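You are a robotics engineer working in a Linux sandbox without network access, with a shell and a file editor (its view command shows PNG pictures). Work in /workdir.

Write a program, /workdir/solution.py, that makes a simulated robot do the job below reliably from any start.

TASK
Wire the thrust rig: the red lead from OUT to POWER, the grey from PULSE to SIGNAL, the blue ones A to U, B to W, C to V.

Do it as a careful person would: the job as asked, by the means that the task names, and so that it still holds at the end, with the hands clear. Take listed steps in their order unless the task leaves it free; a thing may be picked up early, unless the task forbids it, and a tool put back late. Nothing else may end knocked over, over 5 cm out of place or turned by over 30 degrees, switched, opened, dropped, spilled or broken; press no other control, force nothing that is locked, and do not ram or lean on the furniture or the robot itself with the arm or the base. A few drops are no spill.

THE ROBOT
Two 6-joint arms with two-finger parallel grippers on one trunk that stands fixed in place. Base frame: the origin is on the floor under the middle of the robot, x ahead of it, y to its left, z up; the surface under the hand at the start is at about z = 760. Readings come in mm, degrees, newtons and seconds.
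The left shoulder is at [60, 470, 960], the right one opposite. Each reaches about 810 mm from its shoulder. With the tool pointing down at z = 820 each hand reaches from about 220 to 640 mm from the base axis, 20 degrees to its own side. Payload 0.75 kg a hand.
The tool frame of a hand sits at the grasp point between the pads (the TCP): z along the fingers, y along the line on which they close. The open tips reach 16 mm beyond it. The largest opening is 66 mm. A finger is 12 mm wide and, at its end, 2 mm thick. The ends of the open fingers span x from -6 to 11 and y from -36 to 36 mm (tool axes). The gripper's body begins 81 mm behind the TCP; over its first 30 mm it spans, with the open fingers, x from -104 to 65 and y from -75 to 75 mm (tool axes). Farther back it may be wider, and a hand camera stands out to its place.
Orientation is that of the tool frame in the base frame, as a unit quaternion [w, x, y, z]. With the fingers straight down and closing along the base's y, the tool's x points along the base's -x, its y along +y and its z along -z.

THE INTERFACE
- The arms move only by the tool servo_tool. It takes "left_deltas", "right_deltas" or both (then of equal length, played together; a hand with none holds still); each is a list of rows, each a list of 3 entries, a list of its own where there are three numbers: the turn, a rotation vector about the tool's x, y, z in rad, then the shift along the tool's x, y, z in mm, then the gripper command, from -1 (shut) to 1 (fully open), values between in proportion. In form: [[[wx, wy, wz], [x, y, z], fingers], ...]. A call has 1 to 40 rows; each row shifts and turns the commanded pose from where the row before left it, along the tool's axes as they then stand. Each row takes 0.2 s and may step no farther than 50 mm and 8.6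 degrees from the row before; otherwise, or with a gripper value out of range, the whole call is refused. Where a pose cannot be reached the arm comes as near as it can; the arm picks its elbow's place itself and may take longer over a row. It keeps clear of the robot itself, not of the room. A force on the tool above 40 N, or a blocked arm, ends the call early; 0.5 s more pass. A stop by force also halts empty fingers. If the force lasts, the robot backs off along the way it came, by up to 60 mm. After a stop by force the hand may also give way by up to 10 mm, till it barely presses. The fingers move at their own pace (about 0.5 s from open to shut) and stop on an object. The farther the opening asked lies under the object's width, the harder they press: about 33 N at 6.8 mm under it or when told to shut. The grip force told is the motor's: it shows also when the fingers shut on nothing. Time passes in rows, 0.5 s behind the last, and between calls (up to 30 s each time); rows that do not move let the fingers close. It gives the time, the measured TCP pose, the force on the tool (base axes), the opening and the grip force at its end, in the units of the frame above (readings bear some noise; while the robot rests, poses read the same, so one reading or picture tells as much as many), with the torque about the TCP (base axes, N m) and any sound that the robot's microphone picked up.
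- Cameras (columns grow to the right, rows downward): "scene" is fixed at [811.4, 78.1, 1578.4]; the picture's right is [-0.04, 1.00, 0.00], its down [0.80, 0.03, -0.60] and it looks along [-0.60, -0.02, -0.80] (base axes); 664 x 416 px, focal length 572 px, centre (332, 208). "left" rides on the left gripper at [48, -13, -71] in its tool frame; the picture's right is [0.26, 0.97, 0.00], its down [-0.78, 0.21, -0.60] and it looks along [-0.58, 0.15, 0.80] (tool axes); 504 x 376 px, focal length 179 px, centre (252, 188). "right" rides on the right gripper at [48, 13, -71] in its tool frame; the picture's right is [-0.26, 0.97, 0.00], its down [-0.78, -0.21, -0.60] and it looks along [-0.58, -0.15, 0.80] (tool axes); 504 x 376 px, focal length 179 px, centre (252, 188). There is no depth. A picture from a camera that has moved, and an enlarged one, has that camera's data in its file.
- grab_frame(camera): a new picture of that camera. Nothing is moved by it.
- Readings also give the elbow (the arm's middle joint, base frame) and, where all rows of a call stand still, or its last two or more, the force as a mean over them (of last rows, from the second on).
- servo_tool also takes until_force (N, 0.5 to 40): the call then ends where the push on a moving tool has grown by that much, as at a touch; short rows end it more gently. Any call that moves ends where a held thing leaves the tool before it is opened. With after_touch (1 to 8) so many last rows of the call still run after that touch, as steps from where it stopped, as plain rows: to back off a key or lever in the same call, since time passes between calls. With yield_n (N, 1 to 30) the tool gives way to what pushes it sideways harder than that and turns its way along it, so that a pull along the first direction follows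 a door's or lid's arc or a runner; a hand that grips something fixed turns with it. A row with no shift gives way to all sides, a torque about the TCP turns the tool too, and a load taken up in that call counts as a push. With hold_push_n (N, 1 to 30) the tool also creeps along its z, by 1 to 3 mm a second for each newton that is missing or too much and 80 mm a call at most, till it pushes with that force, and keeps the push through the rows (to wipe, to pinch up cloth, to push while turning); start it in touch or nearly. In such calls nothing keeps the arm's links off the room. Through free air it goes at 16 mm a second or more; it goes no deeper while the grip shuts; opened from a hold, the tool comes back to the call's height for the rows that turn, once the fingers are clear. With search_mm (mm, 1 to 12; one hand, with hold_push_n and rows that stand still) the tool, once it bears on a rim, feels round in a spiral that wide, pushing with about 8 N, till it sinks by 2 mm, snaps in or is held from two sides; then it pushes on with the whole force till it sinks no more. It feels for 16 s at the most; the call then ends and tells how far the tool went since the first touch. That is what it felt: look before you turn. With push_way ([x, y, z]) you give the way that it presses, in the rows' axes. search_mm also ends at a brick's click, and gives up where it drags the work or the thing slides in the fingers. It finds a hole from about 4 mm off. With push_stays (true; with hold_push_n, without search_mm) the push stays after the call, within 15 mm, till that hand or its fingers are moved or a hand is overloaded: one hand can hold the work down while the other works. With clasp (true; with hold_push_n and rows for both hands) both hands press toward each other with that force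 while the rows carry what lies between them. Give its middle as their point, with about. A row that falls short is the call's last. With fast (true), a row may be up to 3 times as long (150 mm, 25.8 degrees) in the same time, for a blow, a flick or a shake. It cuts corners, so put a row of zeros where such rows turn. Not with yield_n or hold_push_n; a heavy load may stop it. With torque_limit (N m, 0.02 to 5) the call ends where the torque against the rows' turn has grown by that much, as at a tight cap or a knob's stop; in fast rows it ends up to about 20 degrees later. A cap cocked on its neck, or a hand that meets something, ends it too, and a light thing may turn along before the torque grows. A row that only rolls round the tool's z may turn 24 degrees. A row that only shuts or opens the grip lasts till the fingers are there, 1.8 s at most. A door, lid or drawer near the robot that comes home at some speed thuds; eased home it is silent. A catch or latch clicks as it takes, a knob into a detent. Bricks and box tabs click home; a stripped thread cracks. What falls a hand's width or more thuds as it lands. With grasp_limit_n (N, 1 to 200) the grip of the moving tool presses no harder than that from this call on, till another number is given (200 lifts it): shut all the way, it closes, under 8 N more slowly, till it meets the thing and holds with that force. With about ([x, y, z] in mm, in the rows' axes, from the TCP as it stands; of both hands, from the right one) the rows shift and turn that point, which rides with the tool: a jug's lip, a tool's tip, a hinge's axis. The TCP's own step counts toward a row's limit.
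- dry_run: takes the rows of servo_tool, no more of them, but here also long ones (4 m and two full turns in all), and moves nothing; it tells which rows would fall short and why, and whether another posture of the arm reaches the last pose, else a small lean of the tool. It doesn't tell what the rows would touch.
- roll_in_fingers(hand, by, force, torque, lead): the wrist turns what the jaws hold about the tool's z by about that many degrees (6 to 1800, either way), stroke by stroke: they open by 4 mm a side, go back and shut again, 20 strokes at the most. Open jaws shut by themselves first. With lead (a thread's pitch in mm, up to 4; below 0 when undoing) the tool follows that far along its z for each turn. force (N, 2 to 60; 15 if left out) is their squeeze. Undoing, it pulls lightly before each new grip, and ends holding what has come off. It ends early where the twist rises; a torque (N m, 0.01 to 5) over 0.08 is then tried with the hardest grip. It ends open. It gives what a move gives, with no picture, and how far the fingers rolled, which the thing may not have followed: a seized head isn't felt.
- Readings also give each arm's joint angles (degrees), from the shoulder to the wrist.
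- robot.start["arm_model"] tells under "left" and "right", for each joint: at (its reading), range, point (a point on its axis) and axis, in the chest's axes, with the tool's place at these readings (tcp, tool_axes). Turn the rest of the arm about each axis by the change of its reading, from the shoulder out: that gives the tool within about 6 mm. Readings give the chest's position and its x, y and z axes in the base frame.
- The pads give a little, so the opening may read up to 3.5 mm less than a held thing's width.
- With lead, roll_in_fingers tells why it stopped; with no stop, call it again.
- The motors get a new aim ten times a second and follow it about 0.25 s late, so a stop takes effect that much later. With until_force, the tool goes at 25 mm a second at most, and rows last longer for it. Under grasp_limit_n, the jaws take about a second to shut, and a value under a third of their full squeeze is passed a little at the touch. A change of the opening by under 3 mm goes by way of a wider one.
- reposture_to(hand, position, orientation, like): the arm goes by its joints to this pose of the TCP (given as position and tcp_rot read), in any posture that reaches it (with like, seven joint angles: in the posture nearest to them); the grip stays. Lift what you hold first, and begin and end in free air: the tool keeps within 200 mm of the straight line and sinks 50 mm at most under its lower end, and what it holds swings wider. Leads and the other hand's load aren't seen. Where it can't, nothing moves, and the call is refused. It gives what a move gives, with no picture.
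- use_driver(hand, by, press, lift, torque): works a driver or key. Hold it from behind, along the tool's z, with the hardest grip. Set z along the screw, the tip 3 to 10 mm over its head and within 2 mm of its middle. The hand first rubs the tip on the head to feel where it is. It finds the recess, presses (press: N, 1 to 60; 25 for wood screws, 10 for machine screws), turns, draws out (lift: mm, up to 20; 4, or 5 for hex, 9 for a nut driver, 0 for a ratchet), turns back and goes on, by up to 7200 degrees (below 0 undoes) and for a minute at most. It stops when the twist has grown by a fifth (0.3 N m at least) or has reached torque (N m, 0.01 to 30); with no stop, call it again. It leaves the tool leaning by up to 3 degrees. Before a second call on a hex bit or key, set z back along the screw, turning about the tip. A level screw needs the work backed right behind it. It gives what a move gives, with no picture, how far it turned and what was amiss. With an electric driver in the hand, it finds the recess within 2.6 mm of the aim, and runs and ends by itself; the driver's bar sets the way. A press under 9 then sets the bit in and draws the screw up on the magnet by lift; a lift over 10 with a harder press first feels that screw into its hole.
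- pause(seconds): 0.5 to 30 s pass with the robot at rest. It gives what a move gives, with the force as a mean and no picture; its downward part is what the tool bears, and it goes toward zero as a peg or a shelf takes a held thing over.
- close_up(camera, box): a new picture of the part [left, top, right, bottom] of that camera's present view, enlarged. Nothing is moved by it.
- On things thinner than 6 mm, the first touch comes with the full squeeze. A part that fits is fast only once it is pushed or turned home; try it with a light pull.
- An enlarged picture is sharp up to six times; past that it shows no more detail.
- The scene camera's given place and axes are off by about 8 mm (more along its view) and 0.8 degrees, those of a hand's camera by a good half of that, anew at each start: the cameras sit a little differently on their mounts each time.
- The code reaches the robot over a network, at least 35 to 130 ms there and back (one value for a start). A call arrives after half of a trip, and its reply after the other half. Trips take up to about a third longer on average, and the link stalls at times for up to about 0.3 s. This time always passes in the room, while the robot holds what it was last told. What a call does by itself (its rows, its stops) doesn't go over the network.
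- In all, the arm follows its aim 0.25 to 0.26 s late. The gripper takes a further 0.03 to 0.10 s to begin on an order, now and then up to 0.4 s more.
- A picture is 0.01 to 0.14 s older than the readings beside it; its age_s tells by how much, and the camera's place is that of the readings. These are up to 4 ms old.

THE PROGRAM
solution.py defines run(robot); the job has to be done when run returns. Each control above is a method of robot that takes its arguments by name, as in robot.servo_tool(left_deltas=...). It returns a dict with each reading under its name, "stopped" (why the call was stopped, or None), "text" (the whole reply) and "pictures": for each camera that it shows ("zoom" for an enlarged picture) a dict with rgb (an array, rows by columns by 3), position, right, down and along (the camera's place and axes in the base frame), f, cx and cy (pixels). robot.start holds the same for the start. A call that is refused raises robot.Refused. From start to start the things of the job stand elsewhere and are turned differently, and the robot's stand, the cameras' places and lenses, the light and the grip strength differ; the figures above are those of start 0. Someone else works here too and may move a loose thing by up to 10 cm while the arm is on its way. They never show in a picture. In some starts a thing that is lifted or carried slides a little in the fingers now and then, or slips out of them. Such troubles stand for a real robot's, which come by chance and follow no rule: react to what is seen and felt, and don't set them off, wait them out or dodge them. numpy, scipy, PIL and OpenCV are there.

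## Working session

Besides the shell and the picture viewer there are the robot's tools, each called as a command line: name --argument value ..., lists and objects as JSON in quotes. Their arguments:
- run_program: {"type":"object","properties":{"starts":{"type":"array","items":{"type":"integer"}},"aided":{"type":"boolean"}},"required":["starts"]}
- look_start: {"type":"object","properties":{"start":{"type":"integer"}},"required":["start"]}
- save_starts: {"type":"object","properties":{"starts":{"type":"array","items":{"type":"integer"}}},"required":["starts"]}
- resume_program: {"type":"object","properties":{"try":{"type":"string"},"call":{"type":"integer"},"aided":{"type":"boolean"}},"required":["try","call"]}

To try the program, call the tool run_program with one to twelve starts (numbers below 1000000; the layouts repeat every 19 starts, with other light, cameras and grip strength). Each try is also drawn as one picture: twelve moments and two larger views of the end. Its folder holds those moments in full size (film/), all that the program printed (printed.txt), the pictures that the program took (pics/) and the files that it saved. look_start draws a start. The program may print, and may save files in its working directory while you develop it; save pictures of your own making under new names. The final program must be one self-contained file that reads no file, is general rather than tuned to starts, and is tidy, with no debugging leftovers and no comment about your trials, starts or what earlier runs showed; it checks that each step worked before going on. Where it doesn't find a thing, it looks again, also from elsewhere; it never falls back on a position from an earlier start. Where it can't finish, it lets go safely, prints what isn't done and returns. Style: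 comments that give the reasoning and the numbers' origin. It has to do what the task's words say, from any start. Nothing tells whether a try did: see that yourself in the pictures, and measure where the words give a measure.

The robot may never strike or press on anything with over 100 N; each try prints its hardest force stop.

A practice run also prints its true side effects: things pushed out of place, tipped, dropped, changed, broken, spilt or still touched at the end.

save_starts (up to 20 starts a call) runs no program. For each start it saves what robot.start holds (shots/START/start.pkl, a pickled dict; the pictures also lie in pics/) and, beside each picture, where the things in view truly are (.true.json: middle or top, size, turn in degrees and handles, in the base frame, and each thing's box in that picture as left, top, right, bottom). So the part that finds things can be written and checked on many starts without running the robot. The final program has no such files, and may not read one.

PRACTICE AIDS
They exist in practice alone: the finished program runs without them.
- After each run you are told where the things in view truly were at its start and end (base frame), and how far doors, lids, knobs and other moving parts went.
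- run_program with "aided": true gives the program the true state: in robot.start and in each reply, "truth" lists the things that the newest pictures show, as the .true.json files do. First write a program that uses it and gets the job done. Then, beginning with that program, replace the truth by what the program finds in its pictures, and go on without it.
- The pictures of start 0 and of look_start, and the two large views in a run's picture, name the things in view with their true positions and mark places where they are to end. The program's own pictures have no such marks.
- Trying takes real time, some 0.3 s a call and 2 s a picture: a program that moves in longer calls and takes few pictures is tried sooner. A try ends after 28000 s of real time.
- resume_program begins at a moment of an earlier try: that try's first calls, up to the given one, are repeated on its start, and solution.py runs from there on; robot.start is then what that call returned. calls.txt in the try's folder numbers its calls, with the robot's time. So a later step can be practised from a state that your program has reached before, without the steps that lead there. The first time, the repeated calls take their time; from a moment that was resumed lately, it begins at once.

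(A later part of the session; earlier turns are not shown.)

```bash
cd /workdir && cat src/40_plug.py src/50_room.py
```

```text
# ---------------------------------------------------------------------------------------------------
# Plugs in pictures
# ---------------------------------------------------------------------------------------------------

# A plug, measured in enlarged pictures. Its frame sits in the middle of the shoulder that comes to lie
# against the box, x along the pin. Behind the square body a round boot leads into the cable.
BODY_LENGTH = 25.0
BODY_HALF = 6.5
BOOT_LENGTH = 9.0
PIN_LENGTH = {"red": 10.5, "grey": 14.5, "blue": 12.5}
PIN_RADIUS = {"red": 3.0, "grey": 1.8, "blue": 2.0}


def plug_solids(length=BODY_LENGTH, half=BODY_HALF, rounding=1.3, boot=BOOT_LENGTH, thick=4.5, thin=2.9):
    """Corner points of the plug's two convex parts, the body and the boot."""
    signs = np.array(list(itertools.product((-1, 1), repeat=3)))
    body = [signs * (np.array([length / 2, half, half]) - rounding * (1 - way)) for way in unit(signs[1:] + 1)]
    around = np.arange(12) * 30 * DEG
    rims = [np.column_stack([np.full(12, x), radius * np.cos(around), radius * np.sin(around)])
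            for x, radius in ((-length, thick), (-length - boot, thin))]
    return np.vstack(body) - [length / 2, 0, 0], np.vstack(rims)


SOLIDS = plug_solids()


def ramp(value, zero, one):
    return np.clip((value - zero) / (one - zero), 0, 1)


def likeness(rgb, colour):
    """From 0 to 1, how much each pixel looks like a lead of this colour. Ratios of the channels are used
    since exposure varies: blue to red is about 0.55 on the wood, 1.05 on grey and over 2 on blue."""
    r, g, b = np.moveaxis(np.log(np.asarray(rgb, np.float32) + 8), -1, 0)
    if colour == "red":
        return ramp(r - g, 0.45, 0.7) * ramp(g - b, 0.55, 0.35)
    if colour == "blue":
        return ramp(b - r, 0.3, 0.55) * ramp(b - g, 0.1, 0.25)
    return (ramp(b - r, -0.33, -0.17) * ramp(b - r, 0.42, 0.28) * ramp(np.abs(g - (r + b) / 2), 0.2, 0.1)
            * ramp(g, np.log(55), np.log(85)))


class Plug:
    """A plug's pose. support is the share of its outline that the pictures bore out."""

    def __init__(self, colour, place, axes, support=0.0):
        self.colour, self.place, self.axes, self.support = colour, np.array(place, float), np.array(axes), support
        self.socket = self.mate = self.cable = None
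        self.traced = False

    def at(self, along):
        return self.place + np.multiply.outer(along, self.axes[:, 0])

    @property
    def middle(self):
        return self.at(-BODY_LENGTH / 2)

    @property
    def tip(self):
        return self.at(PIN_LENGTH[self.colour])

    @property
    def tail(self):
        return self.at(-BODY_LENGTH - BOOT_LENGTH)

    @property
    def heading(self):
        return np.arctan2(self.axes[1, 0], self.axes[0, 0])

    def carried(self, shift, spin):
        return Plug(self.colour, shift + spin @ self.place, spin @ self.axes, self.support)

    def distance(self, points):
        """Roughly how far points are from the plug. Height counts little, as the views leave it unsure."""
        beyond = np.abs((points - self.place) @ self.axes + [16, 0, 0]) - [16, BODY_HALF, BODY_HALF]
        return np.linalg.norm(np.maximum(beyond, 0) * [1, 1, 0.3], axis=-1)

    def outline(self, view):
        """Points every millimetre along the silhouette in a view, and its outward normals in the picture."""
        solids = [solid @ self.axes.T + self.place for solid in SOLIDS]
        hulls = []
        for solid in solids:
            corners = solid[cv2.convexHull(view.project(solid).astype(np.float32), returnPoints=False).ravel()]
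            pixels = view.project(corners)
            sides = np.roll(pixels, -1, 0) - pixels
            hulls.append((corners, pixels, np.linalg.norm(sides, axis=1), unit(sides[:, ::-1] * [1, -1])))
        scale = view.f / max((self.middle - view.place) @ view.axes[:, 2], 10.0)
        points, normals = [], []
        for (corners, _, lengths, outwards), (_, other, _, other_outwards) in zip(hulls, hulls[::-1]):
            ends = np.cumsum(lengths)
            marks = np.arange(scale / 2, min(ends[-1], 200 * scale), scale)
            side = np.searchsorted(ends, marks)
            back = ((ends[side] - marks) / lengths[side])[:, None]
            along = back * corners[side] + (1 - back) * np.roll(corners, -1, 0)[side]
            free = ((view.project(along)[:, None] - other) * other_outwards).sum(2).max(1) > 0.7 * scale
            points.append(along[free])
            normals.append(outwards[side][free])
        return np.vstack(points), np.vstack(normals), scale


def find_edges(view, colour, points, normals, scale, reach):
    """For each outline point, how many mm outwards the plug's colour ends, and how clearly (0 to 1)."""
    steps = np.arange(-reach - 1.2, reach + 1.21, 0.15)
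    pixels = view.project(points)[:, None] + normals[:, None] * (steps * scale)[:, None]
    along = normals[:, None, ::-1] * [1, -1] * 0.35 * scale
    seen = np.mean([cv2.remap(view.rgb, (pixels + k * along).astype(np.float32), None, cv2.INTER_LINEAR,
                              borderMode=cv2.BORDER_REPLICATE) for k in (-1, 0, 1)], 0)
    seen = ndimage.gaussian_filter1d(seen, 1.5, axis=1)
    like = likeness(seen, colour)
    change = np.linalg.norm(np.sqrt(seen[:, 10:-6]) - np.sqrt(seen[:, 6:-10]), axis=2)
    inner, outer = np.maximum(like[:, :-16], like[:, 3:-13]), like[:, 16:]
    strength = change * inner * (1 - (0.6 if colour == "grey" else 0.9) * outer)
    steps = steps[8:-8]
    best = (strength * np.exp(-0.5 * (steps / reach) ** 2)).argmax(1)
    rows = np.arange(len(best))
    near = np.clip(best[:, None] + np.arange(-3, 4), 0, len(steps) - 1)
    weights = strength[rows[:, None], near] ** 2 + 1e-9
    clear = ramp(strength[rows, best], 0.15, 0.6) * view.inside(pixels[:, len(steps) // 2], 3)
    return (steps[near] * weights).sum(1) / weights.sum(1), clear


def fit_plug(guess, views, spread, reaches=(4, 3, 2, 1.5, 1, 1), hidden=None):
    """Pull a plug's outline onto the edges in the views. spread tells how far the guess may be off: along
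    the plug's axes at its middle (mm), then about them (degrees). hidden(view, points) marks covered points."""
    plug = Plug(guess.colour, guess.place, guess.axes)
    stiffness = 1 / (np.array(spread) * ([1] * 3 + [DEG] * 3)) ** 2
    for reach in reaches:
        moved = np.r_[guess.axes.T @ (plug.middle - guess.middle), turn_vector(guess.axes.T @ plug.axes)]
        normal, pull, borne = np.diag(stiffness), -stiffness * moved, []
        for view in views:
            points, normals, scale = plug.outline(view)
            shown = view.inside(view.project(points), 3)
            if hidden:
                shown &= ~hidden(view, points)
            if shown.sum() < 8:
                continue
            points, normals = points[shown], normals[shown]
            offsets, clear = find_edges(view, plug.colour, points, normals, scale, reach)
            slopes = np.column_stack([((view.project(points + 0.1 * axis) - view.project(points)) * normals).sum(1)
                                      for axis in guess.axes.T]) / (0.1 * scale)
            jac = np.hstack([slopes, cross((points - plug.middle) @ guess.axes, slopes)])
            weights = clear / (1 + (offsets / (0.35 * reach)) ** 2) / 0.5 ** 2
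            normal += (jac.T * weights) @ jac
            pull = pull + (jac.T * weights) @ offsets
            borne.extend(clear * (np.abs(offsets) < 0.6))
        step = np.linalg.solve(normal, pull)
        middle = plug.middle + guess.axes @ step[:3]
        plug.axes = turn(guess.axes @ step[3:]) @ plug.axes
        plug.place = middle + plug.axes[:, 0] * BODY_LENGTH / 2
        plug.support = float(np.sum(borne) / max(len(borne), 30))
    return plug


def lying_plug(colour, middle, heading):
    axes = turn(UP * heading)
    return Plug(colour, middle + axes[:, 0] * BODY_LENGTH / 2, axes)


def outside_gap(view, points):
    """Which points near a held plug a finger may hide. The camera sits to one side and looks through the
    gap, which widens from the pads to about 21 mm at 35 mm behind the TCP."""
    eye, local = (view.place - view.tcp) @ view.tool, (points - view.tcp) @ view.tool
    passing = eye[1] + (local[:, 1] - eye[1]) * (-35 - eye[2]) / (local[:, 2] - eye[2])
    return (np.sign(eye[1]) * passing > 10.5) | (np.sign(eye[1]) * local[:, 1] > 5)


def fit_held(view, guess):
    """Where a plug now sits in the fingers. It can only tip or slide between the pads, and a fit that allows
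    much of that has to be borne out clearly better than one that allows little."""
    fits = [fit_plug(guess, [view], spread, reaches, outside_gap) for spread, reaches in (
        ([0.5, 0.7, 0.5, 0.5, 4, 0.5], (2.5, 2, 1.5, 1, 1)), ([3, 0.7, 1.5, 0.5, 12, 0.7], (6, 5, 4, 3, 2, 1.5, 1, 1)))]
    plug = fits[fits[1].support > fits[0].support + 0.08]
    # Seen from one side only, the outline comes out 0.3 mm too near and 0.4 mm too high, as seated plugs show.
    return plug.carried(plug.axes @ [0, 0.3 * view.arm.sign, -0.4], np.eye(3))


def pin_offset(view, plug, hole, face):
    """How far a held plug's pin is from where it is thought to be, from its silhouette on the socket's ring;
    None where too little of it shows. face: the two directions in the box's front."""
    steps = np.arange(-7.5, 7.6, 0.25)
    flat = np.stack(np.meshgrid(steps, steps), -1).reshape(-1, 2)
    radii = np.linalg.norm(flat, axis=1)
    points = hole + flat[(radii > PIN_RADIUS[plug.colour] + 1.5) & (radii < RING_RADIUS - 0.7)] @ face
    seen = view.sample(points[None])[0]
    eye = (view.place - plug.tip) @ plug.axes
    rays = unit(points - view.place) @ plug.axes
    between_fingers = (np.abs((points - plug.tip) @ plug.axes[:, 1]) < 5.5) & ~outside_gap(view, points)
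    over_body = eye[2] - rays[:, 2] / rays[:, 0] * (eye[0] + PIN_LENGTH[plug.colour]) > BODY_HALF
    shown = between_fingers & over_body
    above = shown & ((points - hole) @ plug.axes[:, 2] > 0)
    if above.sum() < 50:
        return None
    ring = np.median(seen[above], 0)
    # Shade only dims the ring a little; the metal has another hue, or mirrors the dark box.
    other = np.maximum(ramp(np.linalg.norm(unit(seen) - unit(ring), axis=1), 0.1, 0.25),
                       ramp(seen.sum(1) / ring.sum(), 0.65, 0.45))[shown]
    rays, radius = rays[shown], PIN_RADIUS[plug.colour]
    shifts = np.array(list(itertools.product([0], np.arange(-3, 3.1, 0.15), np.arange(-3, 3.1, 0.2))))
    ends = shifts - [radius + 0.3, 0, 0] - eye  # the middle of the pin's rounded end
    along_ray = ends @ rays.T
    back = np.minimum((along_ray * rays[:, 0] - ends[:, :1]) / (1 - rays[:, 0] ** 2), 0)
    gaps = (ends ** 2).sum(1)[:, None] + 2 * back * ends[:, :1] + back ** 2 - (along_ray + back * rays[:, 0]) ** 2
    outside = np.sqrt(np.maximum(gaps, 0)) - radius
    area = ramp(outside, 0.15, -0.15) @ (2 * other - 1) * 0.25 ** 2
    spill = (np.abs(outside - 0.9) < 0.5) @ other * 0.25 ** 2
    best = np.argmax(area - spill - 0.1 * (shifts ** 2).sum(1))
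    PIN_STATS[:] = area[best], spill[best]  # DBG
    return plug.axes @ shifts[best] if area[best] > 3 + 2 * spill[best] else None
# ---------------------------------------------------------------------------------------------------
# The hand's shape and what it must not touch
# ---------------------------------------------------------------------------------------------------

# One hand measured in the other's pictures (tool frame). A finger is a wedge; each row is a section:
# z, its least and greatest x, its thickness. Behind the fingers: their rail, the camera, the housing.
FINGER = np.array([[-72, -20, 20, 28], [-50, -28, 29, 28], [-32, -22, 20, 25], [-12, -14, 16, 16], [16, -2.6, 9.4, 2]])
HAND_BLOCKS = np.array([[[-38, -75, -100], [30, 75, -73]], [[40, -26, -94], [66, 26, -68]],
                        [[-115, -24, -140], [-40, 24, -95]]])
PAD = np.array([3.0, 0.0, 16.0])  # the middle of the fingers' ends

# The boxes as lowest and highest corners in the rig's frame; then the controller's fins, the load cell,
# the motor, and the back of the table with whatever stands there.
BOXES = np.array([[[0, 205, -40], [68, 285, 30]], [[0, 123, -40], [68, 187, 30]],
                  [[0, -106, -40], [68, 107, 30]], [[0, -264, -40], [68, -125, 30]]], float)
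FITTINGS = np.array([[[18, -100, 0], [68, 100, 40]], [[24, -250, 0], [68, -140, 58]],
                     [[20, -252, 0], [68, -205, 92]], [[72, -600, -40], [400, 700, 85]]], float)
PLATFORM = np.array([[[-400, -700, 600], [168, 700, 835]]], float)  # the robot's own, in the base frame
TABLE_FRONT, TABLE_RIGHT = -198.0, -470.0  # its edges in the rig's frame


def finger_section(z):
    """Least x, greatest x and thickness of a finger at these z."""
    return (np.interp(z, FINGER[:, 0], FINGER[:, k]) for k in (1, 2, 3))


def finger_points(opening, side):
    z = np.r_[np.arange(16, -20, -4), np.linspace(-20, -72, 8)]
    front, back, thick = finger_section(z)
    return np.array([np.column_stack([x, side * (opening / 2 + part * thick), z])
                     for x in np.linspace(front, back, 6) for part in (0, 0.5, 1)]).reshape(-1, 3)


@functools.lru_cache(None)
def hand_points(opening):
    """Points all over the hand, closer together than a plug is thick where they could meet one."""
    blocks = [np.stack(np.meshgrid(*(np.linspace(a, b, int((b - a) / 20) + 2) for a, b in zip(*block))), -1)
              for block in HAND_BLOCKS]
    return np.vstack([finger_points(opening, -1), finger_points(opening, 1)] + [b.reshape(-1, 3) for b in blocks])


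def box_distance(points, boxes):
    """From each point to the nearest box; negative inside."""
    beyond = np.maximum(boxes[:, 0] - points[..., None, :], points[..., None, :] - boxes[:, 1])
    return (np.linalg.norm(np.maximum(beyond, 0), axis=-1) + np.minimum(beyond.max(-1), 0)).min(-1)


def behind_fingers(view, margin):
    """A mask of the pixels that the fingers cover, margin mm wider all round at their tips."""
    mask = np.zeros(view.rgb.shape[:2], np.uint8)
    for side in (-1, 1):
        pixels = view.project(finger_points(view.width, side) @ view.tool.T + view.tcp)
        hull = cv2.convexHull(np.clip(pixels, -9999, 9999).astype(np.int32))
        cv2.fillConvexPoly(mask, hull, 1)
        cv2.polylines(mask, [hull], True, 1, 1 + int(2 * margin * view.f / 100))
    return mask > 0


class Room:
    """The hard things round the work, the plugs that are in included."""

    def __init__(self, rig):
        self.rig = rig
        self.filled = set()

    def seated_boxes(self):
        plug = np.array([[-BODY_LENGTH - BOOT_LENGTH - 3, -7.5, -7.5], [0, 7.5, 7.5]])
        return np.array([plug + [0, SOCKETS[name][1], 0] for name in self.filled]).reshape(-1, 2, 3)

    def distance(self, points):
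        boxes = np.vstack([BOXES, FITTINGS, self.seated_boxes()])
        return np.minimum(box_distance(self.rig.local(points), boxes), box_distance(points, PLATFORM))

    def clearance(self, tcp, tool, opening):
        """The hand's distance from them; behind the fingers, also from what may lie on the table."""
        local = hand_points(round(opening))
        points = local @ tool.T + tcp
        return min(self.distance(points).min(), points[local[:, 2] < -60, 2].min() - self.rig.table - 18)
```

```bash
cd /workdir && cat src/60_survey.py
```

```text
# ---------------------------------------------------------------------------------------------------
# The leads on the table, from several views
# ---------------------------------------------------------------------------------------------------

COLOURS = ("red", "grey", "blue")
PLUG_COUNT = {"red": 2, "grey": 2, "blue": 6}
CABLE_RADIUS = 1.9
CABLE_LENGTH = 312.0  # from boot to boot, as traced in pictures

# The space in front of and beside the boxes, cut into cells (rig frame).
GRID_CORNER = np.array([-250.0, -490.0, -SOCKET_HEIGHT - 3.5])
GRID_CELL = np.array([2.0, 2.0, 2.5])
GRID_SHAPE = (160, 530, 34)


def pixel_values(image, pixels):
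    return ndimage.map_coordinates(image, pixels.T[::-1], order=1, output=np.float32)


def behind_boxes(eye, points):
    """Which points (rig frame) one of the boxes hides from the eye."""
    with np.errstate(divide="ignore", invalid="ignore"):
        crossings = (BOXES + [[-2], [2]] - eye) / (points - eye)[:, None, None]
    enters, leaves = crossings.min(2).max(2), crossings.max(2).min(2)
    return ((enters < leaves) & (enters < 1)).any(1)


def carve(rig, views):
    """For each colour, how surely each cell holds a lead: all views that see the cell have to agree. That
    removes glare and whatever else only looks like a lead from one side."""
    pictures = []
    for view in views:
        free = ~behind_fingers(view, 2.0)
        red, grey, blue = (likeness(view.rgb, colour) * free for colour in COLOURS)
        # The varnish's sheen is greyish too, but stays warmer than a lead until its red channel is full;
        # what is that white speaks neither for grey nor against it.
        r, _, b = np.moveaxis(view.rgb.astype(np.float32), -1, 0)
        grey *= ramp((b + 8) / (r + 8), 0.78, 0.88)
        white = grey * ramp(r, 243, 251)
        # Beyond the table's edge all is grey; there only what is thin and brighter than its ground counts.
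        level = cv2.blur(r, (2, 2))
        thin = ramp(cv2.morphologyEx(level, cv2.MORPH_TOPHAT, np.ones((11, 11))) / (level + 8), 0.1, 0.2)
        picture = np.dstack([red, grey - white, blue, free, thin, white]).astype(np.float32)
        pictures.append(np.maximum(picture, 0.5 * cv2.dilate(picture, np.ones((3, 3)))))  # poses are a pixel off
    count = np.zeros(GRID_SHAPE, np.float32)
    for view, picture in zip(views, pictures):
        lens = np.array([[view.f, 0, view.centre[0]], [0, view.f, view.centre[1]], [0, 0, 1]]) @ view.axes.T
        any_colour = picture[..., :3].max(2)
        for level in range(GRID_SHAPE[2]):
            corner = rig.world(GRID_CORNER + GRID_CELL * [0, 0, level]) - view.place
            to_picture = lens @ np.column_stack([rig.axes[:, 1] * GRID_CELL[1], rig.axes[:, 0] * GRID_CELL[0], corner])
            count[..., level] += cv2.warpPerspective(any_colour, to_picture, GRID_SHAPE[1::-1],
                                                     flags=cv2.INTER_LINEAR | cv2.WARP_INVERSE_MAP)
    cells = np.argwhere(count > 1.0)
    cells = cells[box_distance(GRID_CORNER + cells * GRID_CELL, BOXES) > 2]
    local = GRID_CORNER + cells * GRID_CELL
    points = rig.world(local)
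    yes, no = np.zeros((3, len(cells))), np.zeros((3, len(cells)))
    for view, picture in zip(views, pictures):
        pixels = view.project(points)
        *likes, seen, thin, white = (pixel_values(picture[..., k], pixels) for k in range(6))
        likes[1] *= np.maximum(thin, local[:, 0] > TABLE_FRONT + 0.6 * (local[:, 2] + SOCKET_HEIGHT))
        weight = ramp(np.linalg.norm(points - view.place, axis=1), 560, 480)
        beside = local[:, 0] > -2
        weight[beside] *= ~behind_boxes(rig.local(view.place), local[beside])
        yes += weight * likes
        no += weight * (seen - np.maximum(likes, 0.8 * np.max(likes, 0)))  # another lead may lie in front
        no[1] -= 0.9 * weight * np.minimum(white, seen - likes[1])
    # Grey cannot be told from the boxes' tops, nor from the motor's stand.
    yes[1] *= (box_distance(local * [1, 1, 0], BOXES) > 4) & (box_distance(local, BOXES[3:]) > 30) & (local[:, 1] > -300)
    volumes = np.zeros((3,) + GRID_SHAPE, np.float32)
    volumes[(slice(None),) + tuple(cells.T)] = ramp(yes / (yes + no + 1e-6), 0.55, 0.9) * ramp(yes, 1.2, 2.0)
    return dict(zip(COLOURS, volumes))


def centre_points(volume):
    """Points about 3 mm apart along the middle of whatever fills the volume (rig frame), and which of them
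    are sure. The faint ones, where the views disagree by a little, only serve to bridge gaps."""
    blur = (0.7, 0.7, 1.2)
    smooth = ndimage.gaussian_filter(volume, blur, mode="constant")
    ridge = (smooth > 0.06) & (smooth >= ndimage.maximum_filter(smooth, (1, 1, 5)))
    cells = np.argwhere(ridge & (smooth > 0.8 * ndimage.maximum_filter(smooth, (3, 3, 5))))
    cells = cells[np.argsort(-smooth[tuple(cells.T)])]
    around = np.array(list(itertools.product((-1, 0, 1), (-1, 0, 1), range(-2, 3))))
    near = np.clip(cells[:, None] + around, 0, np.array(GRID_SHAPE) - 1)
    weights = smooth[tuple(np.moveaxis(near, -1, 0))] ** 2
    points = GRID_CORNER + GRID_CELL * (near * weights[..., None]).sum(1) / weights.sum(1, keepdims=True)
    kept = np.ones(len(points), bool)
    for k, crowd in enumerate(cKDTree(points * [1, 1, 0.5]).query_ball_point(points * [1, 1, 0.5], 2.4)):
        if kept[k]:
            kept[crowd] = False
            kept[k] = True
    return points[kept], smooth[tuple(cells[kept].T)] > 0.25


def plug_pattern():
    """Places round a level plug's middle, with weights: for the body and the boot, against what is round."""
    parts = ((1.0, (-10, -6, -2, 2, 6, 10), (-4.5, 0, 4.5)), (0.2, (-15, -17), (-2, 0, 2)),
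             (0.3, (-22, -26, -30, -34, -38), (0,)), (-0.25, (-10, -5, 0, 5, 10), (-9.5, 9.5)),
             (-0.15, (-18, -22), (-7, 7)), (-0.25, (16, 19), (-5, -3, 3, 5)), (-0.2, (22, 26, 30, 34, 38), (0,)))
    return np.array([(x, y, 0, weight / len(xs) / len(ys)) for weight, xs, ys in parts for x in xs for y in ys])


def plug_guesses(volume):
    """Middles (rig frame) and headings of what is as thick as a plug and shaped like one, best first."""
    cells = np.argwhere(ndimage.uniform_filter(volume, (5, 5, 1)) > 0.7)
    cells = cells[(cells[:, 2] >= 4) & (cells[:, 2] % 2 == 0)]  # level 4 is the middle of a lying plug
    pattern, headings = plug_pattern(), np.arange(36) * 10 * DEG
    scores = np.zeros((len(cells), len(headings)))
    for k, heading in enumerate(headings):
        places = cells[:, None] + pattern[:, :3] @ turn(UP * heading).T / GRID_CELL
        scores[:, k] = ndimage.map_coordinates(volume, places.T, order=1).T @ pattern[:, 3] - 0.006 * cells[:, 2]
    middles, best, guesses = GRID_CORNER + cells * GRID_CELL, scores.max(1), []
    while len(guesses) < 12 and len(best) and best.max() > 0.85:
        k = best.argmax()
        guesses.append((middles[k], headings[scores[k].argmax()], best[k]))
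        offsets = np.abs((middles - middles[k]) @ turn(UP * guesses[-1][1]))
        best[(offsets[:, 0] < 22) & (offsets[:, 1] < 11) & (offsets[:, 2] < 21)] = 0
    return guesses


def trace_cables(points, sure, plugs):
    """The smoothest way along the points from each plug's boot to each other's: {(i, j): (cost, path)};
    (i, i) is as much of a plug's cable as can be followed safely. The search runs over links between points,
    so that it can charge for the bend from link to link and go straight on where cables cross."""
    ends = np.array([plug.at(-BODY_LENGTH - np.array([1.0, BOOT_LENGTH])) for plug in plugs]).reshape(-1, 3)
    nodes = np.vstack([ends, points])
    flat = nodes * [1, 1, 0.6]  # heights are less sure than places
    tree = cKDTree(flat)
    links = tree.query_pairs(26.0, output_type="ndarray")
    links = links[((links >= len(ends)) | (links % 2 == 1)).all(1)]
    links = links[np.linalg.norm(flat[links[:, 0]] - flat[links[:, 1]], axis=1) > 5]
    links = np.vstack([np.arange(len(ends)).reshape(-1, 2), links])
    lengths = np.linalg.norm(flat[links[:, 0]] - flat[links[:, 1]], axis=1)
    along = np.linspace(flat[links[:, 0]], flat[links[:, 1]], 7)[1:-1]
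    astray = sum(share * ramp(near.query(along)[0], 1.8, 3.2).mean(0)
                 for share, near in ((0.75, tree), (0.25, cKDTree(flat[np.r_[[True] * len(ends), sure]]))))
    astray[:len(plugs)] = 0
    costs = lengths * (0.01 + 0.8 * astray) + 0.4 * np.maximum(lengths - 11, 0)
    reverse = len(links)
    links, costs = np.vstack([links, links[:, ::-1]]), np.tile(costs, 2)
    ways = unit(flat[links[:, 1]] - flat[links[:, 0]])
    leaves, reaches = (sparse.csr_matrix((np.ones(len(links)), (np.arange(len(links)), links[:, k])),
                                         shape=(len(links), len(nodes))) for k in (0, 1))
    before, after = (reaches @ leaves.T).nonzero()
    bends = np.arccos(np.clip((ways[before] * ways[after]).sum(1), -1, 1))
    gentle = bends < 75 * DEG
    graph = sparse.csr_matrix(((costs[after] + 12 * bends ** 2)[gentle], (before[gentle], after[gentle])),
                              shape=(len(links),) * 2)
    totals, previous = csgraph.dijkstra(graph, indices=np.arange(len(plugs)), return_predecessors=True)
    spans = np.linalg.norm(nodes[links[:, 1]] - nodes[links[:, 0]], axis=1)
    runs = np.tile(spans, (len(plugs), 1)) * (previous >= 0)  # from the boot to each link's end, by doubling
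    back = np.where(previous >= 0, previous, np.arange(len(links)))
    for _ in range(7):
        runs, back = runs + np.take_along_axis(runs, back, 1), np.take_along_axis(back, back, 1)

    def way_to(i, link):
        path = [nodes[links[link, 1]]]
        while previous[i, link] >= 0:
            path.append(nodes[links[link, 0]])
            link = previous[i, link]
        return np.array(path[::-1])

    traces, opposite = {}, np.roll(np.arange(len(links)), reverse)
    for i in range(len(plugs)):
        traces[i, i] = 0, way_to(i, np.argmax(np.where((totals[i] < 25) & (runs[i] < CABLE_LENGTH), runs[i], -1)))
    # Where a cable touches itself the smoothest way is a short cut. So the ways from both ends may meet in
    # any link, and their sum has to be as long as a cable.
    for i, j in itertools.combinations(range(len(plugs)), 2):
        excess = runs[i] + runs[j, opposite] - spans - CABLE_LENGTH
        through = totals[i] + totals[j, opposite] + 25 * np.log1p((excess / 15) ** 2)
        link = through.argmin()
        if through[link] < np.inf:
            path = np.vstack([way_to(i, link), way_to(j, opposite[link])[-3::-1]])
            traces[i, j], traces[j, i] = (through[link], path), (through[link], path[::-1])
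    return traces


def path_lengths(path):
    return np.r_[0, np.cumsum(np.linalg.norm(np.diff(path, axis=0), axis=1))]


def pairings(items):
    """All ways to pair the items off; of an odd number, one stays single."""
    if len(items) < 2:
        return [[]]
    ways = [[(items[0], mate)] + rest for mate in items[1:] for rest in pairings([k for k in items[1:] if k != mate])]
    return ways + (pairings(items[1:]) if len(items) % 2 else [])


def resample(path, along=None):
    """The points at these distances along a path; by default one every 3 mm."""
    lengths = path_lengths(path)
    along = np.linspace(0, lengths[-1], int(lengths[-1] / 3) + 1) if along is None else along
    return np.stack([np.interp(along, lengths, path[:, k]) for k in range(3)], -1)


class Survey:
    """What lies where. plugs: all that were found, each with its socket, its mate and its cable's path as
    far as it has them. points: places along all cables."""

    def __init__(self, rig, views, filled):
        self.rig, self.views, self.plugs = rig, views, []
        self.clouds = {}  # DBG
        masks = {view: behind_fingers(view, 2.0) for view in views}
        self.hidden = lambda view, points: ((pixel_values(masks[view], view.project(points)) > 0)
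                                            | behind_boxes(rig.local(view.place), rig.local(points) - [3, 0, 0]))
        points = []
        for colour, volume in carve(rig, views).items():
            plugs = self.find_plugs(colour, volume, filled)
            cloud, sure = centre_points(volume)
            cloud = rig.world(cloud)
            self.clouds[colour] = cloud[sure]  # DBG
            cable = np.all([plug.distance(cloud) > 2 for plug in plugs] + [np.ones_like(sure)], 0)
            if plugs:
                self.pair(plugs, cloud[cable], sure[cable])
            cloud = cloud[cable & sure]
            points += [plug.cable for k, plug in enumerate(plugs) if plug.mate not in plugs[:k]]
            # The cloud has phantoms between parallel cables, so it counts only if the traces are not complete.
            if sum(plug.traced for plug in plugs) < PLUG_COUNT[colour]:
                points.append(cloud[cKDTree(np.vstack(points + [np.zeros(3)])).query(cloud)[0] > 5])
            self.plugs += plugs
        self.points = np.vstack(points)

    def fit(self, guess, spread):
        views = sorted(self.views, key=lambda view: np.linalg.norm(view.place - guess.middle))[:5]
        return fit_plug(guess, views, spread, (3, 2, 2, 1.5, 1.5), self.hidden)

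    def find_plugs(self, colour, volume, filled):
        rig, plugs = self.rig, []
        for name in (name for name in SOCKETS if name in filled and SOCKETS[name][0] == colour):
            core = np.array([[x, SOCKETS[name][1] + y, 0] for x in (-6, -10, -14, -18, -22) for y in (-4, 0, 4)])
            share = ndimage.map_coordinates(volume, ((core - GRID_CORNER) / GRID_CELL).T, order=1).mean()
            if share > 0.3:
                plugs.append(Plug(colour, rig.socket(name), rig.axes, share))
                plugs[-1].socket = name
        loose = []
        for middle, heading, score in plug_guesses(volume):
            plug = self.fit(lying_plug(colour, rig.world(middle), heading + rig.yaw), [3, 3, 4, 5, 8, 10])
            if plug.support < 0.5:  # a metal pin can pass for a grey cable
                flipped = self.fit(lying_plug(colour, plug.middle, plug.heading + np.pi), [3, 3, 4, 5, 8, 10])
                plug = flipped if flipped.support > plug.support + 0.15 else plug
            support = plug.support
            if plug.middle[2] < rig.table + BODY_HALF + 2 and np.abs(plug.axes[2, :2]).max() < 9 * DEG:
                # As good as flat on the table, which is surer than what the pictures say of height and tilt.
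                plug = lying_plug(colour, np.r_[plug.middle[:2], rig.table + BODY_HALF], plug.heading)
            plug.support = support
            plug.score = score  # DBG
            loose.append(plug)
        for plug in sorted(loose, key=lambda plug: -plug.support):
            if plug.support > 0.3 and all(np.linalg.norm(plug.middle - other.middle) > 11 for other in plugs):
                plugs.append(plug)
        self.rejected = getattr(self, "rejected", []) + [p for p in loose if p not in plugs[:PLUG_COUNT[colour]]]  # DBG
        return plugs[:PLUG_COUNT[colour]]

    def pair(self, plugs, points, sure):
        """Which plugs share a cable: the pairing whose traces are smooth, as long as a cable, and leave no
        cable over. Plugs that were put in as a pair are taken to be one unless the pictures clearly object."""
        traces = trace_cables(points, sure, plugs)

        def cost(pairing):
            total, gaps = 0.0, np.full(len(points), np.inf)
            for i, j in pairing:
                total -= 100 * ((plugs[i].socket, plugs[j].socket) in LEADS)
                if (i, j) not in traces:
                    total += 200
                    continue
                bends, path = traces[i, j]
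                total += min(bends, 200)
                gaps = np.minimum(gaps, cKDTree(path).query(points)[0])
            return total + 0.5 * (gaps[sure] > 9).sum()

        ranked = sorted(pairings(list(range(len(plugs)))), key=cost)
        self.margin = cost(ranked[1]) - cost(ranked[0]) if len(ranked) > 1 else np.inf  # DBG
        mates = dict(ranked[0] + [pair[::-1] for pair in ranked[0]])
        for k, plug in enumerate(plugs):
            plug.mate = plugs[mates[k]] if k in mates else None
            bends, path = traces.get((k, mates.get(k)), (np.inf, None))
            plug.traced = bends < 200 and abs(path_lengths(path)[-1] - CABLE_LENGTH) < 35
            plug.cable = resample(path if plug.traced else traces[k, k][1])
            plug.bends = traces.get((k, mates.get(k)), [0])[0]  # DBG
```

```bash
cd /workdir && cat src/70_plan.py; python3 ist.py '020*' | tail -20
```

```text
# ---------------------------------------------------------------------------------------------------
# Choosing grasps
# ---------------------------------------------------------------------------------------------------

HOVER = 52.0  # over a grasp: clears the plugs that are in (42 mm), yet what slips falls only a little


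class Grasp:
    """A way to hold a plug or a cable. frame: x along the thing, z the side that the hand comes from."""

    def __init__(self, pad, frame, pitch, opening, cost):
        self.pad, self.frame, self.pitch, self.opening, self.cost = pad, frame, pitch, opening, cost

    def pose(self, above=0.0):
        tool = self.frame @ hand_axes(0, self.pitch)
        return self.pad + above * self.frame[:, 2] - tool @ PAD, tool

    def joints(self, arm):
        """The arm's angles at the grasp, or None if it cannot get both there and above it."""
        q = arm.solve(*self.pose())
        high = None if q is None else arm.solve(*self.pose(HOVER))
        fine = high is not None and np.abs(high - q).max() < 40 * DEG
        return q if fine and min(q[2], high[2]) > 38 * DEG and abs(q[5]) < 166 * DEG else None

    def moved(self, origin, to, yaw):
        """The same hold on the thing, once its point origin has gone elsewhere and it has turned."""
        spin = turn(UP * yaw)
        return Grasp(to + spin @ (self.pad - origin), spin @ self.frame, self.pitch, self.opening, self.cost)


def along_frame(direction, roll):
    heading, climb = np.arctan2(direction[1], direction[0]), np.arcsin(unit(direction)[2])
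    return turn(UP * heading) @ turn([0, -climb, 0]) @ turn([roll, 0, 0])


def turning(plug):
    """Positive if this plug belongs in the left one of its lead's sockets, so that the cable ends up in a
    plain U; the other way round it would have to cross itself."""
    mate = plug.mate
    if np.linalg.norm(plug.cable[-1] - mate.tail) > 1:
        return cross(mate.middle - plug.middle, plug.axes[:, 0] + mate.axes[:, 0])[2]
    steps = np.diff(np.vstack([plug.middle, plug.cable, mate.middle]), axis=0)
    return wrap(np.diff(np.arctan2(steps[:, 1], steps[:, 0]))).sum() + plug.heading - mate.heading


class Planner:
    """Weighs grasps against what a survey shows. Costs are in rough units: 1 is a small blemish, 5 is about
    as bad as having to move the thing first."""

    def __init__(self, room, survey, failed):
        self.room, self.rig, self.survey, self.failed = room, room.rig, survey, failed
        self.known = {}

    def clutter(self, but=None):
        """Points of all cables, and of all plugs but one."""
        shell = np.array(list(itertools.product(np.linspace(-23, -2, 5), (-4.5, 4.5), (-4.5, 4.5))))
        points = np.vstack([self.survey.points] + [
            np.vstack([shell @ plug.axes.T + plug.place, np.linspace(plug.tail, plug.tip, 13)])
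            for plug in self.survey.plugs if plug is not but])
        points[points[:, 2] < self.rig.table + 4.5, 2] = self.rig.table + CABLE_RADIUS
        return points

    def weigh(self, grasps, clutter, floor):
        """Drop the grasps that would hit something hard, and add to the others what they would touch."""
        kept = []
        for grasp in grasps:
            tcp, tool = grasp.pose()
            if (hand_points(grasp.opening) @ tool[2]).min() + tcp[2] < self.rig.table + floor:
                continue
            clearance = self.room.clearance(tcp, tool, grasp.opening)
            if clearance < 2:
                continue
            local = (clutter - tcp) @ tool
            x, y, z = local.T
            front, back, thick = finger_section(z)
            # How deep a point lies in the fingers' outline, seen along the line on which they close.
            depth = ramp(np.minimum(np.minimum(x - front, back - x), PAD[2] - z - 0.5), -3.5, 0)
            beside = np.abs(y) - grasp.opening / 2
            pinched = depth * ramp(beside, 3, 1) * (z > -60)
            pressed = depth * ramp(beside - thick, 3.5, 1) * (z > -72)
            brushed = box_distance(local, HAND_BLOCKS) < 4
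            grasp.cost += (1.5 * ramp(clearance, 8, 2) + 0.8 * pinched.sum() + 0.6 * pressed.sum() + 0.1 * brushed.sum()
                           + sum(2.5 * (np.linalg.norm(grasp.pad - pad) < 4) + (np.linalg.norm(grasp.pad - pad) < 15)
                                 for pad in self.failed))
            kept.append(grasp)
        return sorted(kept, key=lambda grasp: grasp.cost)

    def on_plug(self, plug, backwards=False):
        """Grasps across a plug's body. The fingers lean towards the pin, which keeps them off the box when
        the plug goes in; shallow grasps pass over cables that lie beside it."""
        if (plug, backwards) not in self.known:
            direction = plug.axes[:, 0] * (-1 if backwards else 1)
            face = along_frame(direction, 0).T @ plug.axes[:, 2]
            lies = wrap(4 * np.arctan2(-face[1], face[2])) / 4
            grasps = []
            for pitch, roll, behind, opening, depth in itertools.product(
                    (20, 14, 29), (0, 12, -12, 24, -24), (13, 18, 9), (26, 20), (2.0, -0.7, -2.5)):
                frame = along_frame(direction, lies + roll * DEG)
                cost = (0.012 * (pitch - 20) ** 2 + 0.003 * roll ** 2 + 0.15 * abs(behind - 13) + 0.08 * (26 - opening)
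                        + 0.11 * (2 - depth) ** 2 + 0.5 * backwards)
                grasps.append(Grasp(plug.at(-behind) - depth * frame[:, 2], frame, pitch * DEG, opening, cost))
            self.known[plug, backwards] = self.weigh(grasps, self.clutter(plug), 1.0)
        return self.known[plug, backwards]

    def on_cable(self, plug, along):
        """Grasps on a plug's cable, this far from its boot, with the fingertips down on the table."""
        near, place, far = resample(plug.cable, along + np.array([-8, 0, 8]))
        clutter = self.clutter()
        own = cKDTree(resample(plug.cable, along + np.arange(-24, 25, 2)) * [1, 1, 0.3])
        pad = np.r_[place[:2], max(place[2] - 8, self.rig.table - 0.5)]
        grasps = [Grasp(pad, along_frame(way * (near - far) * [1, 1, 0], roll * DEG), pitch * DEG, opening,
                        0.15 * abs(roll) + 0.06 * abs(pitch) + 0.1 * (18 - opening))
                  for way in (1, -1) for roll in (0, 10, -10) for pitch in (0, 14, -14, 26) for opening in (18, 12)]
        for grasp in grasps:  # a leaning hand meets the table with a corner
            tcp, tool = grasp.pose()
            grasp.pad = pad + UP * max(0, self.rig.table - 0.5 - tcp[2] - (hand_points(grasp.opening) @ tool[2]).min())
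        # A cable right under or over this one would be pinched with it, and the grip's width would not tell.
        others = np.vstack([other.cable for other in self.survey.plugs if other not in ends(plug)] + [UP])
        stacked = others[own.query(others * [1, 1, 0.3])[0] < 3]
        return self.weigh(grasps, np.vstack([clutter[own.query(clutter * [1, 1, 0.3])[0] > 2], stacked]), -1.0)

    def seat(self, arm, name, pitch):
        """How an arm best gets a plug into a socket: (cost, roll, angles). The pins are round, so the hand may
        roll about them towards its own shoulder. That keeps the elbow bent: in an arm that is nearly straight,
        the joints' friction reads as a force along the pin and sets off the robot's stop."""
        if (arm, name, pitch) not in self.known:
            best = np.inf, None, None
            for roll in -arm.sign * np.arange(0, 36, 7) * DEG:
                grasp = Grasp(self.rig.world([-10, SOCKETS[name][1], 0]), along_frame(self.rig.axes[:, 0], roll), pitch, 20, 0)
                q = arm.solve(*grasp.pose())
                if q is not None and q[2] > 48 * DEG and self.room.clearance(*grasp.pose(), 20) > 0:
                    cost = 2 * abs(roll) + 4 * ramp(q[2] / DEG, 75, 55)
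                    if cost < best[0]:
                        best = cost, roll, q
            self.known[arm, name, pitch] = best
        return self.known[arm, name, pitch]

    def direct(self, plug, name):
        """The best way to take a plug and put it in without a change of grip: (cost, arm, grasp, roll)."""
        best = np.inf, None, None, None
        unavoidable = min(5, *(self.seat(arm, name, 20 * DEG)[0] for arm in self.rig.arms))
        for arm in self.rig.arms:
            for grasp in self.on_plug(plug)[:80]:
                seat_cost, roll, q_seat = self.seat(arm, name, grasp.pitch)
                cost = grasp.cost + seat_cost - unavoidable
                q = grasp.joints(arm) if cost < best[0] else None
                # The long way round would wind the cable up.
                if q is not None and abs(q_seat[5] - q[5]) < 200 * DEG:
                    best = cost, arm, grasp, roll
        return best

    def in_the_way(self, middles, name):
        """From 0 to 1, how badly plugs lying here would be covered by a socket's plug and its cable."""
        local = self.rig.local(middles)
        return ramp(np.abs(local[..., 1] - SOCKETS[name][1]), 42, 30) * ramp(local[..., 0], -115, -85)

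    def spots(self, plug, avoid, target):
        """Where a plug might be laid, best first: (cost, middle, heading). Free table, not in front of the
        sockets to avoid, near the socket that it is meant for, and within its cable's reach."""
        rig, clutter = self.rig, self.clutter(plug)
        own = cKDTree(plug.cable[path_lengths(plug.cable) < 110]).query(clutter)[0] < 7
        tree = cKDTree(np.vstack([clutter[~own, :2], [[0, 0]]]))
        x, y, heading = (grid.ravel() for grid in np.meshgrid(
            np.arange(-160, -60, 10), np.arange(-340, 400, 10), np.arange(-90, 91, 30) * DEG))
        middles = rig.world(np.column_stack([x, y, np.full(len(x), BODY_HALF - SOCKET_HEIGHT)]))
        ways = np.column_stack([np.cos(heading), np.sin(heading)])
        gaps = np.min([tree.query(middles[:, :2] + along * ways)[0] for along in (-18, -6, 6, 18)], 0)
        moves = np.linalg.norm(middles - plug.middle, axis=1)
        costs = (4 * ramp(gaps, 24, 6) + moves / 70 + 5 * ramp(moves, 30, 15) + 0.5 * np.abs(heading)
                 + 0.6 * np.abs(wrap(heading - plug.heading)) + 3 * ramp(middles[:, 0], 300, 270)
                 + ramp(x, -135, -160) + np.abs(y - SOCKETS[target][1]) / 90)
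        for name in avoid:
            costs += 6 * self.in_the_way(middles, name) + 2 * ramp(np.abs(y - SOCKETS[name][1]), 30, 15)
        if plug.mate is not None:
            costs += 20 * ramp(np.linalg.norm(middles - plug.mate.tail, axis=1), 190, 260)
        return [(costs[k], middles[k], heading[k]) for k in np.argsort(costs)[:60]]

    def shift(self, plug, avoid, target):
        """The best way to lay a plug where it can be taken for its socket: (cost, arm, grasp, same grasp there)."""
        best = np.inf, None, None, None
        takes = []
        for arm, backwards in itertools.product(self.rig.arms, (False, True)):
            found = ((arm, grasp, grasp.joints(arm)) for grasp in self.on_plug(plug, backwards)[:50])
            takes += itertools.islice((take for take in found if take[2] is not None), 2)
        for spot_cost, middle, heading in self.spots(plug, avoid, target) if takes else ():
            later = Grasp(middle, turn(UP * heading), 22 * DEG, 26, 0)
            if not any(self.seat(arm, target, later.pitch)[0] < np.inf and later.joints(arm) is not None for arm in self.rig.arms):
                spot_cost += 4
            for arm, grasp, q in takes:
                cost = grasp.cost + 0.4 * spot_cost
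                if cost < best[0]:
                    there = grasp.moved(plug.middle, middle + UP, wrap(heading - plug.heading))
                    there.frame = along_frame(there.frame[:, 0] * [1, 1, 0], 0)
                    q_there = there.joints(arm)
                    if (q_there is not None and abs(q_there[5] - q[5]) < 200 * DEG
                            and self.room.clearance(*there.pose(), there.opening) > 6):
                        best = cost, arm, grasp, there
        return best

    def drag(self, plug, avoid, target):
        """The best way to pull a plug that cannot be grasped into the open by its cable; as shift."""
        best = np.inf, None, None, None
        spots = self.spots(plug, avoid, target)[:30]
        # A wired loop that the hand slid through would be pulled out of its socket.
        loops = cKDTree(np.vstack([other.cable for other in self.survey.plugs if other.socket and other is not plug.mate] + [UP]))
        for along in np.arange(10, min(path_lengths(plug.cable)[-1] - 8, 160), 15):
            for arm, grasp in itertools.product(self.rig.arms, self.on_cable(plug, along)[:4]):
                grip_cost = grasp.cost + 1.5 + along / 50
                q = grasp.joints(arm) if grip_cost < best[0] else None
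                for spot_cost, middle, _ in spots if q is not None else ():
                    # The plug trails the hand, so the hand has to go past the spot by the cable between.
                    end = middle + unit(middle - plug.middle) * 0.8 * np.linalg.norm(grasp.pad - plug.middle)
                    local = np.clip(self.rig.local(end), [TABLE_FRONT + 20, -380, -99], [-60, 450, 99])
                    end, wanted = self.rig.world(np.r_[local[:2], 4 - SOCKET_HEIGHT]), end
                    snagged = ramp(loops.query(np.linspace(grasp.pad, end, 20)[3:] + 25 * UP)[0].min(), 22, 14)
                    cost = grip_cost + 0.4 * spot_cost + np.linalg.norm(end - wanted) / 30 + 8 * snagged
                    taut = (plug.mate is not None and plug.mate.socket
                            and np.linalg.norm(end - plug.mate.tail) > CABLE_LENGTH - along - 60)
                    there = grasp.moved(grasp.pad, end, 0.0)
                    if cost < best[0] and not taut and self.clear_between(arm, grasp, there):
                        best = cost, arm, grasp, there
        return best

    def clear_between(self, arm, grasp, there):
        """Whether the shut hand can slide straight from one place to the other."""
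        q, q_there = grasp.joints(arm), there.joints(arm)
        return q_there is not None and abs(q_there[5] - q[5]) < np.pi and all(
            self.room.clearance(tcp, grasp.pose()[1], 4) > 4 for tcp in np.linspace(grasp.pose()[0], there.pose()[0], 9)[1:])
grey left first 9 / 10 later 1 / 2 pin n 10 [-0.1  -0.52] [0.3  0.29] entry [-0.14  0.04] [0.38 0.67] pre [0.16 0.07 0.06] [0.66 0.64 0.62] {'29': 2, '26': 4, '22': 3, '31': 1}
   miss pre [(-0.6, 0.0, -0.2)]
```

```bash
cd /workdir && cat viz.py | head -70; cat pl.py; cat sv.py; ls runs | tail -30; cat src/05_dbg.py; cat build.py
```

```text
from lib import *
from mont import mont
import glob
def last(s): return sorted(glob.glob(f'runs/*_start{s}'))[-1]
def draw(v,*plugs,text=None):
    im=v.rgb[...,::-1].copy()
    for p,c in zip(plugs,itertools.cycle([(0,255,0),(0,255,255),(255,0,255)])):
        if p is None:continue
        for u in v.project(p.outline(v)[0]):
            if v.inside(u):cv2.circle(im,tuple((u*8).round().astype(int)),8,c,-1,cv2.LINE_AA,3)
        if v.inside(v.project(p.tip)):cv2.circle(im,tuple(v.project(p.tip).round().astype(int)),3,c,1)
    if text:cv2.putText(im,str(text),(4,20),0,.7,(0,255,0),2)
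    return im
def scene(run):
    K,arms=load(run);e=K['end'][-1]
    for k in arms:arms[k].errors=e['errors'][k]
    rig=Rig((arms['left'],arms['right']));rig.state=e['rig'];return K,arms,rig
def plan(S,text=''):
    rig=S.rig;x,y=np.meshgrid(np.arange(70,-226,-1.),np.arange(500,-490,-1.),indexing='ij');G=rig.world(np.stack([x,y,x*0-31],-1))
    best=np.zeros(x.shape);im=np.zeros(x.shape+(3,))
    for v in S.views:
        px=v.project(G);w=v.inside(px)*(-unit(G-v.place)[...,2])*(pixel_values(behind_fingers(v,2),px.reshape(-1,2)).reshape(x.shape)==0);m=w>best;im[m]=v.sample(G)[m];best=np.maximum(best,w)
    im=np.ascontiguousarray(im[...,::-1].astype(np.uint8))
    P=lambda p:tuple(int(round(k)) for k in(500-rig.local(p)[1],70-rig.local(p)[0]))
    for c,pts in S.clouds.items():
        for p in pts:cv2.circle(im,P(p),1 if p[2]-rig.table>14 else 0,{'red':(255,255,255),'grey':(0,0,0),'blue':(0,255,255)}[c],-1)
    for p in S.plugs:
        cv2.arrowedLine(im,P(p.tail),P(p.tip),(0,160,0) if p.socket else (0,255,0),1,cv2.LINE_AA,tipLength=.2)
        if p.mate:cv2.line(im,P(p.middle),P(p.mate.middle),(255,0,255) if p.cable is not None else (0,0,0),1)
    cv2.putText(im,str(text),(4,20),0,.6,(0,255,0),2);return im
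"""pl.py run call ... : what the dispatcher would do after these surveys (call 0: the first)"""
import sys
from viz import *
for a in sys.argv[1:]:
    if 'start' in a:K,arms,rig=scene('runs/'+a);run=a;continue
    s=([s for s in K['survey'] if s['call']<=int(a)] or K['survey'][:1])[-1]
    for v in s['views']:v.locate()
    S=Survey(rig,s['views'],s.get('filled',[]));t1=time.time();room=Room(rig);room.filled=set(s.get('filled',[]));P=Planner(room,S,[]);D=Dispatcher(P,LEADS,collections.Counter());m=D.next_to_move();t=time.time()-t1
    o=[]
    for l,p in D.roles.items():
        c,arm,g,path=D.move(p,l);mid=rig.local(np.mean([e.middle for e in ends(p)],0))
        o.append('%s%s(%d,%d)%s%s%.1f'%('' if D.ready(p,l) else '*',l[0][0],*mid[:2],'' if p.traced else '?','-' if path is None else 'T' if len(path)==6 else 'L',c))
    f=D.first_end(D.roles[D.waiting[0]],D.waiting[0])
    print(run,'%.0fs'%t,*o,'->',m and m[0][0],'first %.1f %s'%(f[0],f[2]))
"""sv.py [raw] [y=a,b] run call... : plan pictures of the surveys that precede these calls"""
import sys
from viz import *
from multiprocessing import Pool
A=sys.argv[1:];raw=A[0]=='raw';A=A[raw:];Y=(500,-490)
if A[0].startswith('y='):Y=eval(A[0][2:]);A=A[1:]
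jobs=[]
for a in A:
    if 'start' in a:jobs.append((a,[]))
    else:jobs[-1][1].append(int(a))
def one(j):
    run,calls=j;K,arms,rig=scene('runs/'+run);ims=[]
    for a in calls:
        s=[s for s in K['survey'] if s['call']<=a][-1]
        for v in s['views']:v.locate()
        if raw:ims+=[v.rgb[::-1,::-1,::-1] for v in s['views']];continue
        S=Survey(rig,s['views'],s['filled']);im=np.ascontiguousarray(plan(S)[:,500-Y[0]:500-Y[1]]);cv2.putText(im,run.split('start')[1]+' %d'%s['call'],(4,20),0,.6,(0,255,0),2);ims.append(im)
        if os.environ.get('V'):print(a,'m%.0f'%S.margin,' '.join('%s%s(%d,%d)%.2f/L%d/%d'%(p.colour[0],p.socket or '',*rig.local(p.middle)[:2],p.support,path_lengths(p.cable)[-1],p.bends) for p in S.plugs),'REJ',*['%s(%d,%d,%d)%.2f'%(p.colour[0],*rig.local(p.middle)+[0,0,35],p.support) for p in S.rejected])
    return ims
with Pool(2) as p:ims=sum(p.map(one,jobs,1),[])
n=1 if len(ims)<4 and Y[0]-Y[1]>900 else min(len(ims),2000//ims[0].shape[1],int(os.environ.get('C',9)))
while len(ims)%n:ims.append(ims[0]*0)
cv2.imwrite('v/m.png',np.vstack([np.hstack(ims[k:k+n]) for k in range(0,len(ims),n)]))
018_start37
018_start38
018_start39
018_start40
018_start41
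018_start42
018_start43
018_start44
018_start45
018_start46
018_start47
018_start48
019_start39
019_start40
019_start47
020_start32
020_start39
020_start40
020_start46
020_start47
n017_start27
n017_start28
n017_start29
n017_start30
n017_start31
n017_start32
n017_start33
n017_start34
n017_start35
n017_start36
import pickle, time, os
import numpy as np
np.set_printoptions(precision=2, suppress=True, linewidth=200)
LOG = []
RADII = []
PIN_STATS = []
KEEP = {}
STATE = {"calls": 0, "clock": 0}
def log(level, *a):
    LOG.append((level, "[%d %.0fs] " % (STATE["calls"], STATE["clock"]) + " ".join("%.2f" % x if isinstance(x, float) else str(x) for x in a)))
def log_reply(r, short):
    STATE["clock"] = r["clock"]
    extra = {k: v for k, v in r.items() if not k.startswith(("left_", "right_", "chest")) and k not in ("clock", "text", "pictures", "truth", "stopped", "stops so far") and "allow" not in k}
    if short or extra: log(1, "REPLY", r["stopped"], extra)
class Spy:
    def __init__(s, robot): s.r = robot; s.start = robot.start; s.Refused = robot.Refused
    def __getattr__(s, n):
        f = getattr(s.r, n)
        def g(**k):
            o = f(**k); STATE["calls"] += 1
            if o.get("truth") and o.get("pictures"): STATE["truth"] = o["truth"]
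            return o
        return g
def plain(o):
    if type(o).__name__ == "View":
        return dict(VIEW=1, side=o.arm.side, jpg=cv2.imencode(".jpg", o.rgb, [cv2.IMWRITE_JPEG_QUALITY, 97, cv2.IMWRITE_JPEG_SAMPLING_FACTOR, cv2.IMWRITE_JPEG_SAMPLING_FACTOR_444])[1], **{k: v for k, v in o.__dict__.items() if k in ("nominal_f", "centre", "width", "q", "tcp", "tool", "place", "axes", "f")})
    if type(o).__name__ == "Plug": return dict(PLUG=1, **{k: plain(v) for k, v in o.__dict__.items() if k != 'mate'})
    if isinstance(o, dict): return {k: plain(v) for k, v in o.items()}
    if isinstance(o, (list, tuple)): return [plain(v) for v in o]
    if isinstance(o, np.ndarray): return o.copy()
    return o
def keep(tag, **k):
    KEEP.setdefault(tag, []).append(plain(dict(k, call=STATE["calls"], truth=STATE.get("truth"))))
def flush():
    open("log.txt", "w").write("\n".join("%d %s" % l for l in LOG))
    pickle.dump(KEEP, open("keep.pkl", "wb"))
"""build.py dbg|final|<exp file>: concatenates src/ into solution.py (and lib.py for offline use)."""
import sys,glob,re
mode=sys.argv[1]
parts=[open(f).read().rstrip()+'\n' for f in sorted(glob.glob('src/*.py')) if 'dbg' not in f]
code='\n\n'.join(parts);dbg=open('src/05_dbg.py').read()
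open('lib.py','w').write(dbg+code+'''
def revive(o,arms):
    if isinstance(o,dict):
        if 'VIEW' in o:
            v=View.__new__(View);v.__dict__.update(o);v.arm=arms[o['side']];v.rgb=cv2.imdecode(o['jpg'],1);return v
        if 'PLUG' in o:
            v=Plug.__new__(Plug);v.__dict__.update({k:revive(x,arms) for k,x in o.items()});return v
        return {k:revive(x,arms) for k,x in o.items()}
    if isinstance(o,list):return [revive(x,arms) for x in o]
    return o
def load(run):
    K=pickle.load(open(run+'/keep.pkl','rb'));st=K.pop('start');arms={s:Arm(st,s) for s in('left','right')}
    return revive(K,arms),arms
''')
if mode=='final':
    code=''.join(l for l in code.splitlines(True) if not l.rstrip().endswith('# DBG'))
else:
    if mode!='dbg':code+='\n\n'+open(mode).read()
    code=dbg+code+'''
_run=run
def run(robot):
    KEEP['start']={k:v for k,v in robot.start.items()};t=time.time();c=time.process_time()
    try:_run(Spy(robot))
    except Exception:
        import traceback;log(0,traceback.format_exc());print(traceback.format_exc()[-900:])
    finally:log(0,'real',time.time()-t,'cpu',time.process_time()-c);flush()
'''
open('solution.py','w').write(code)
```

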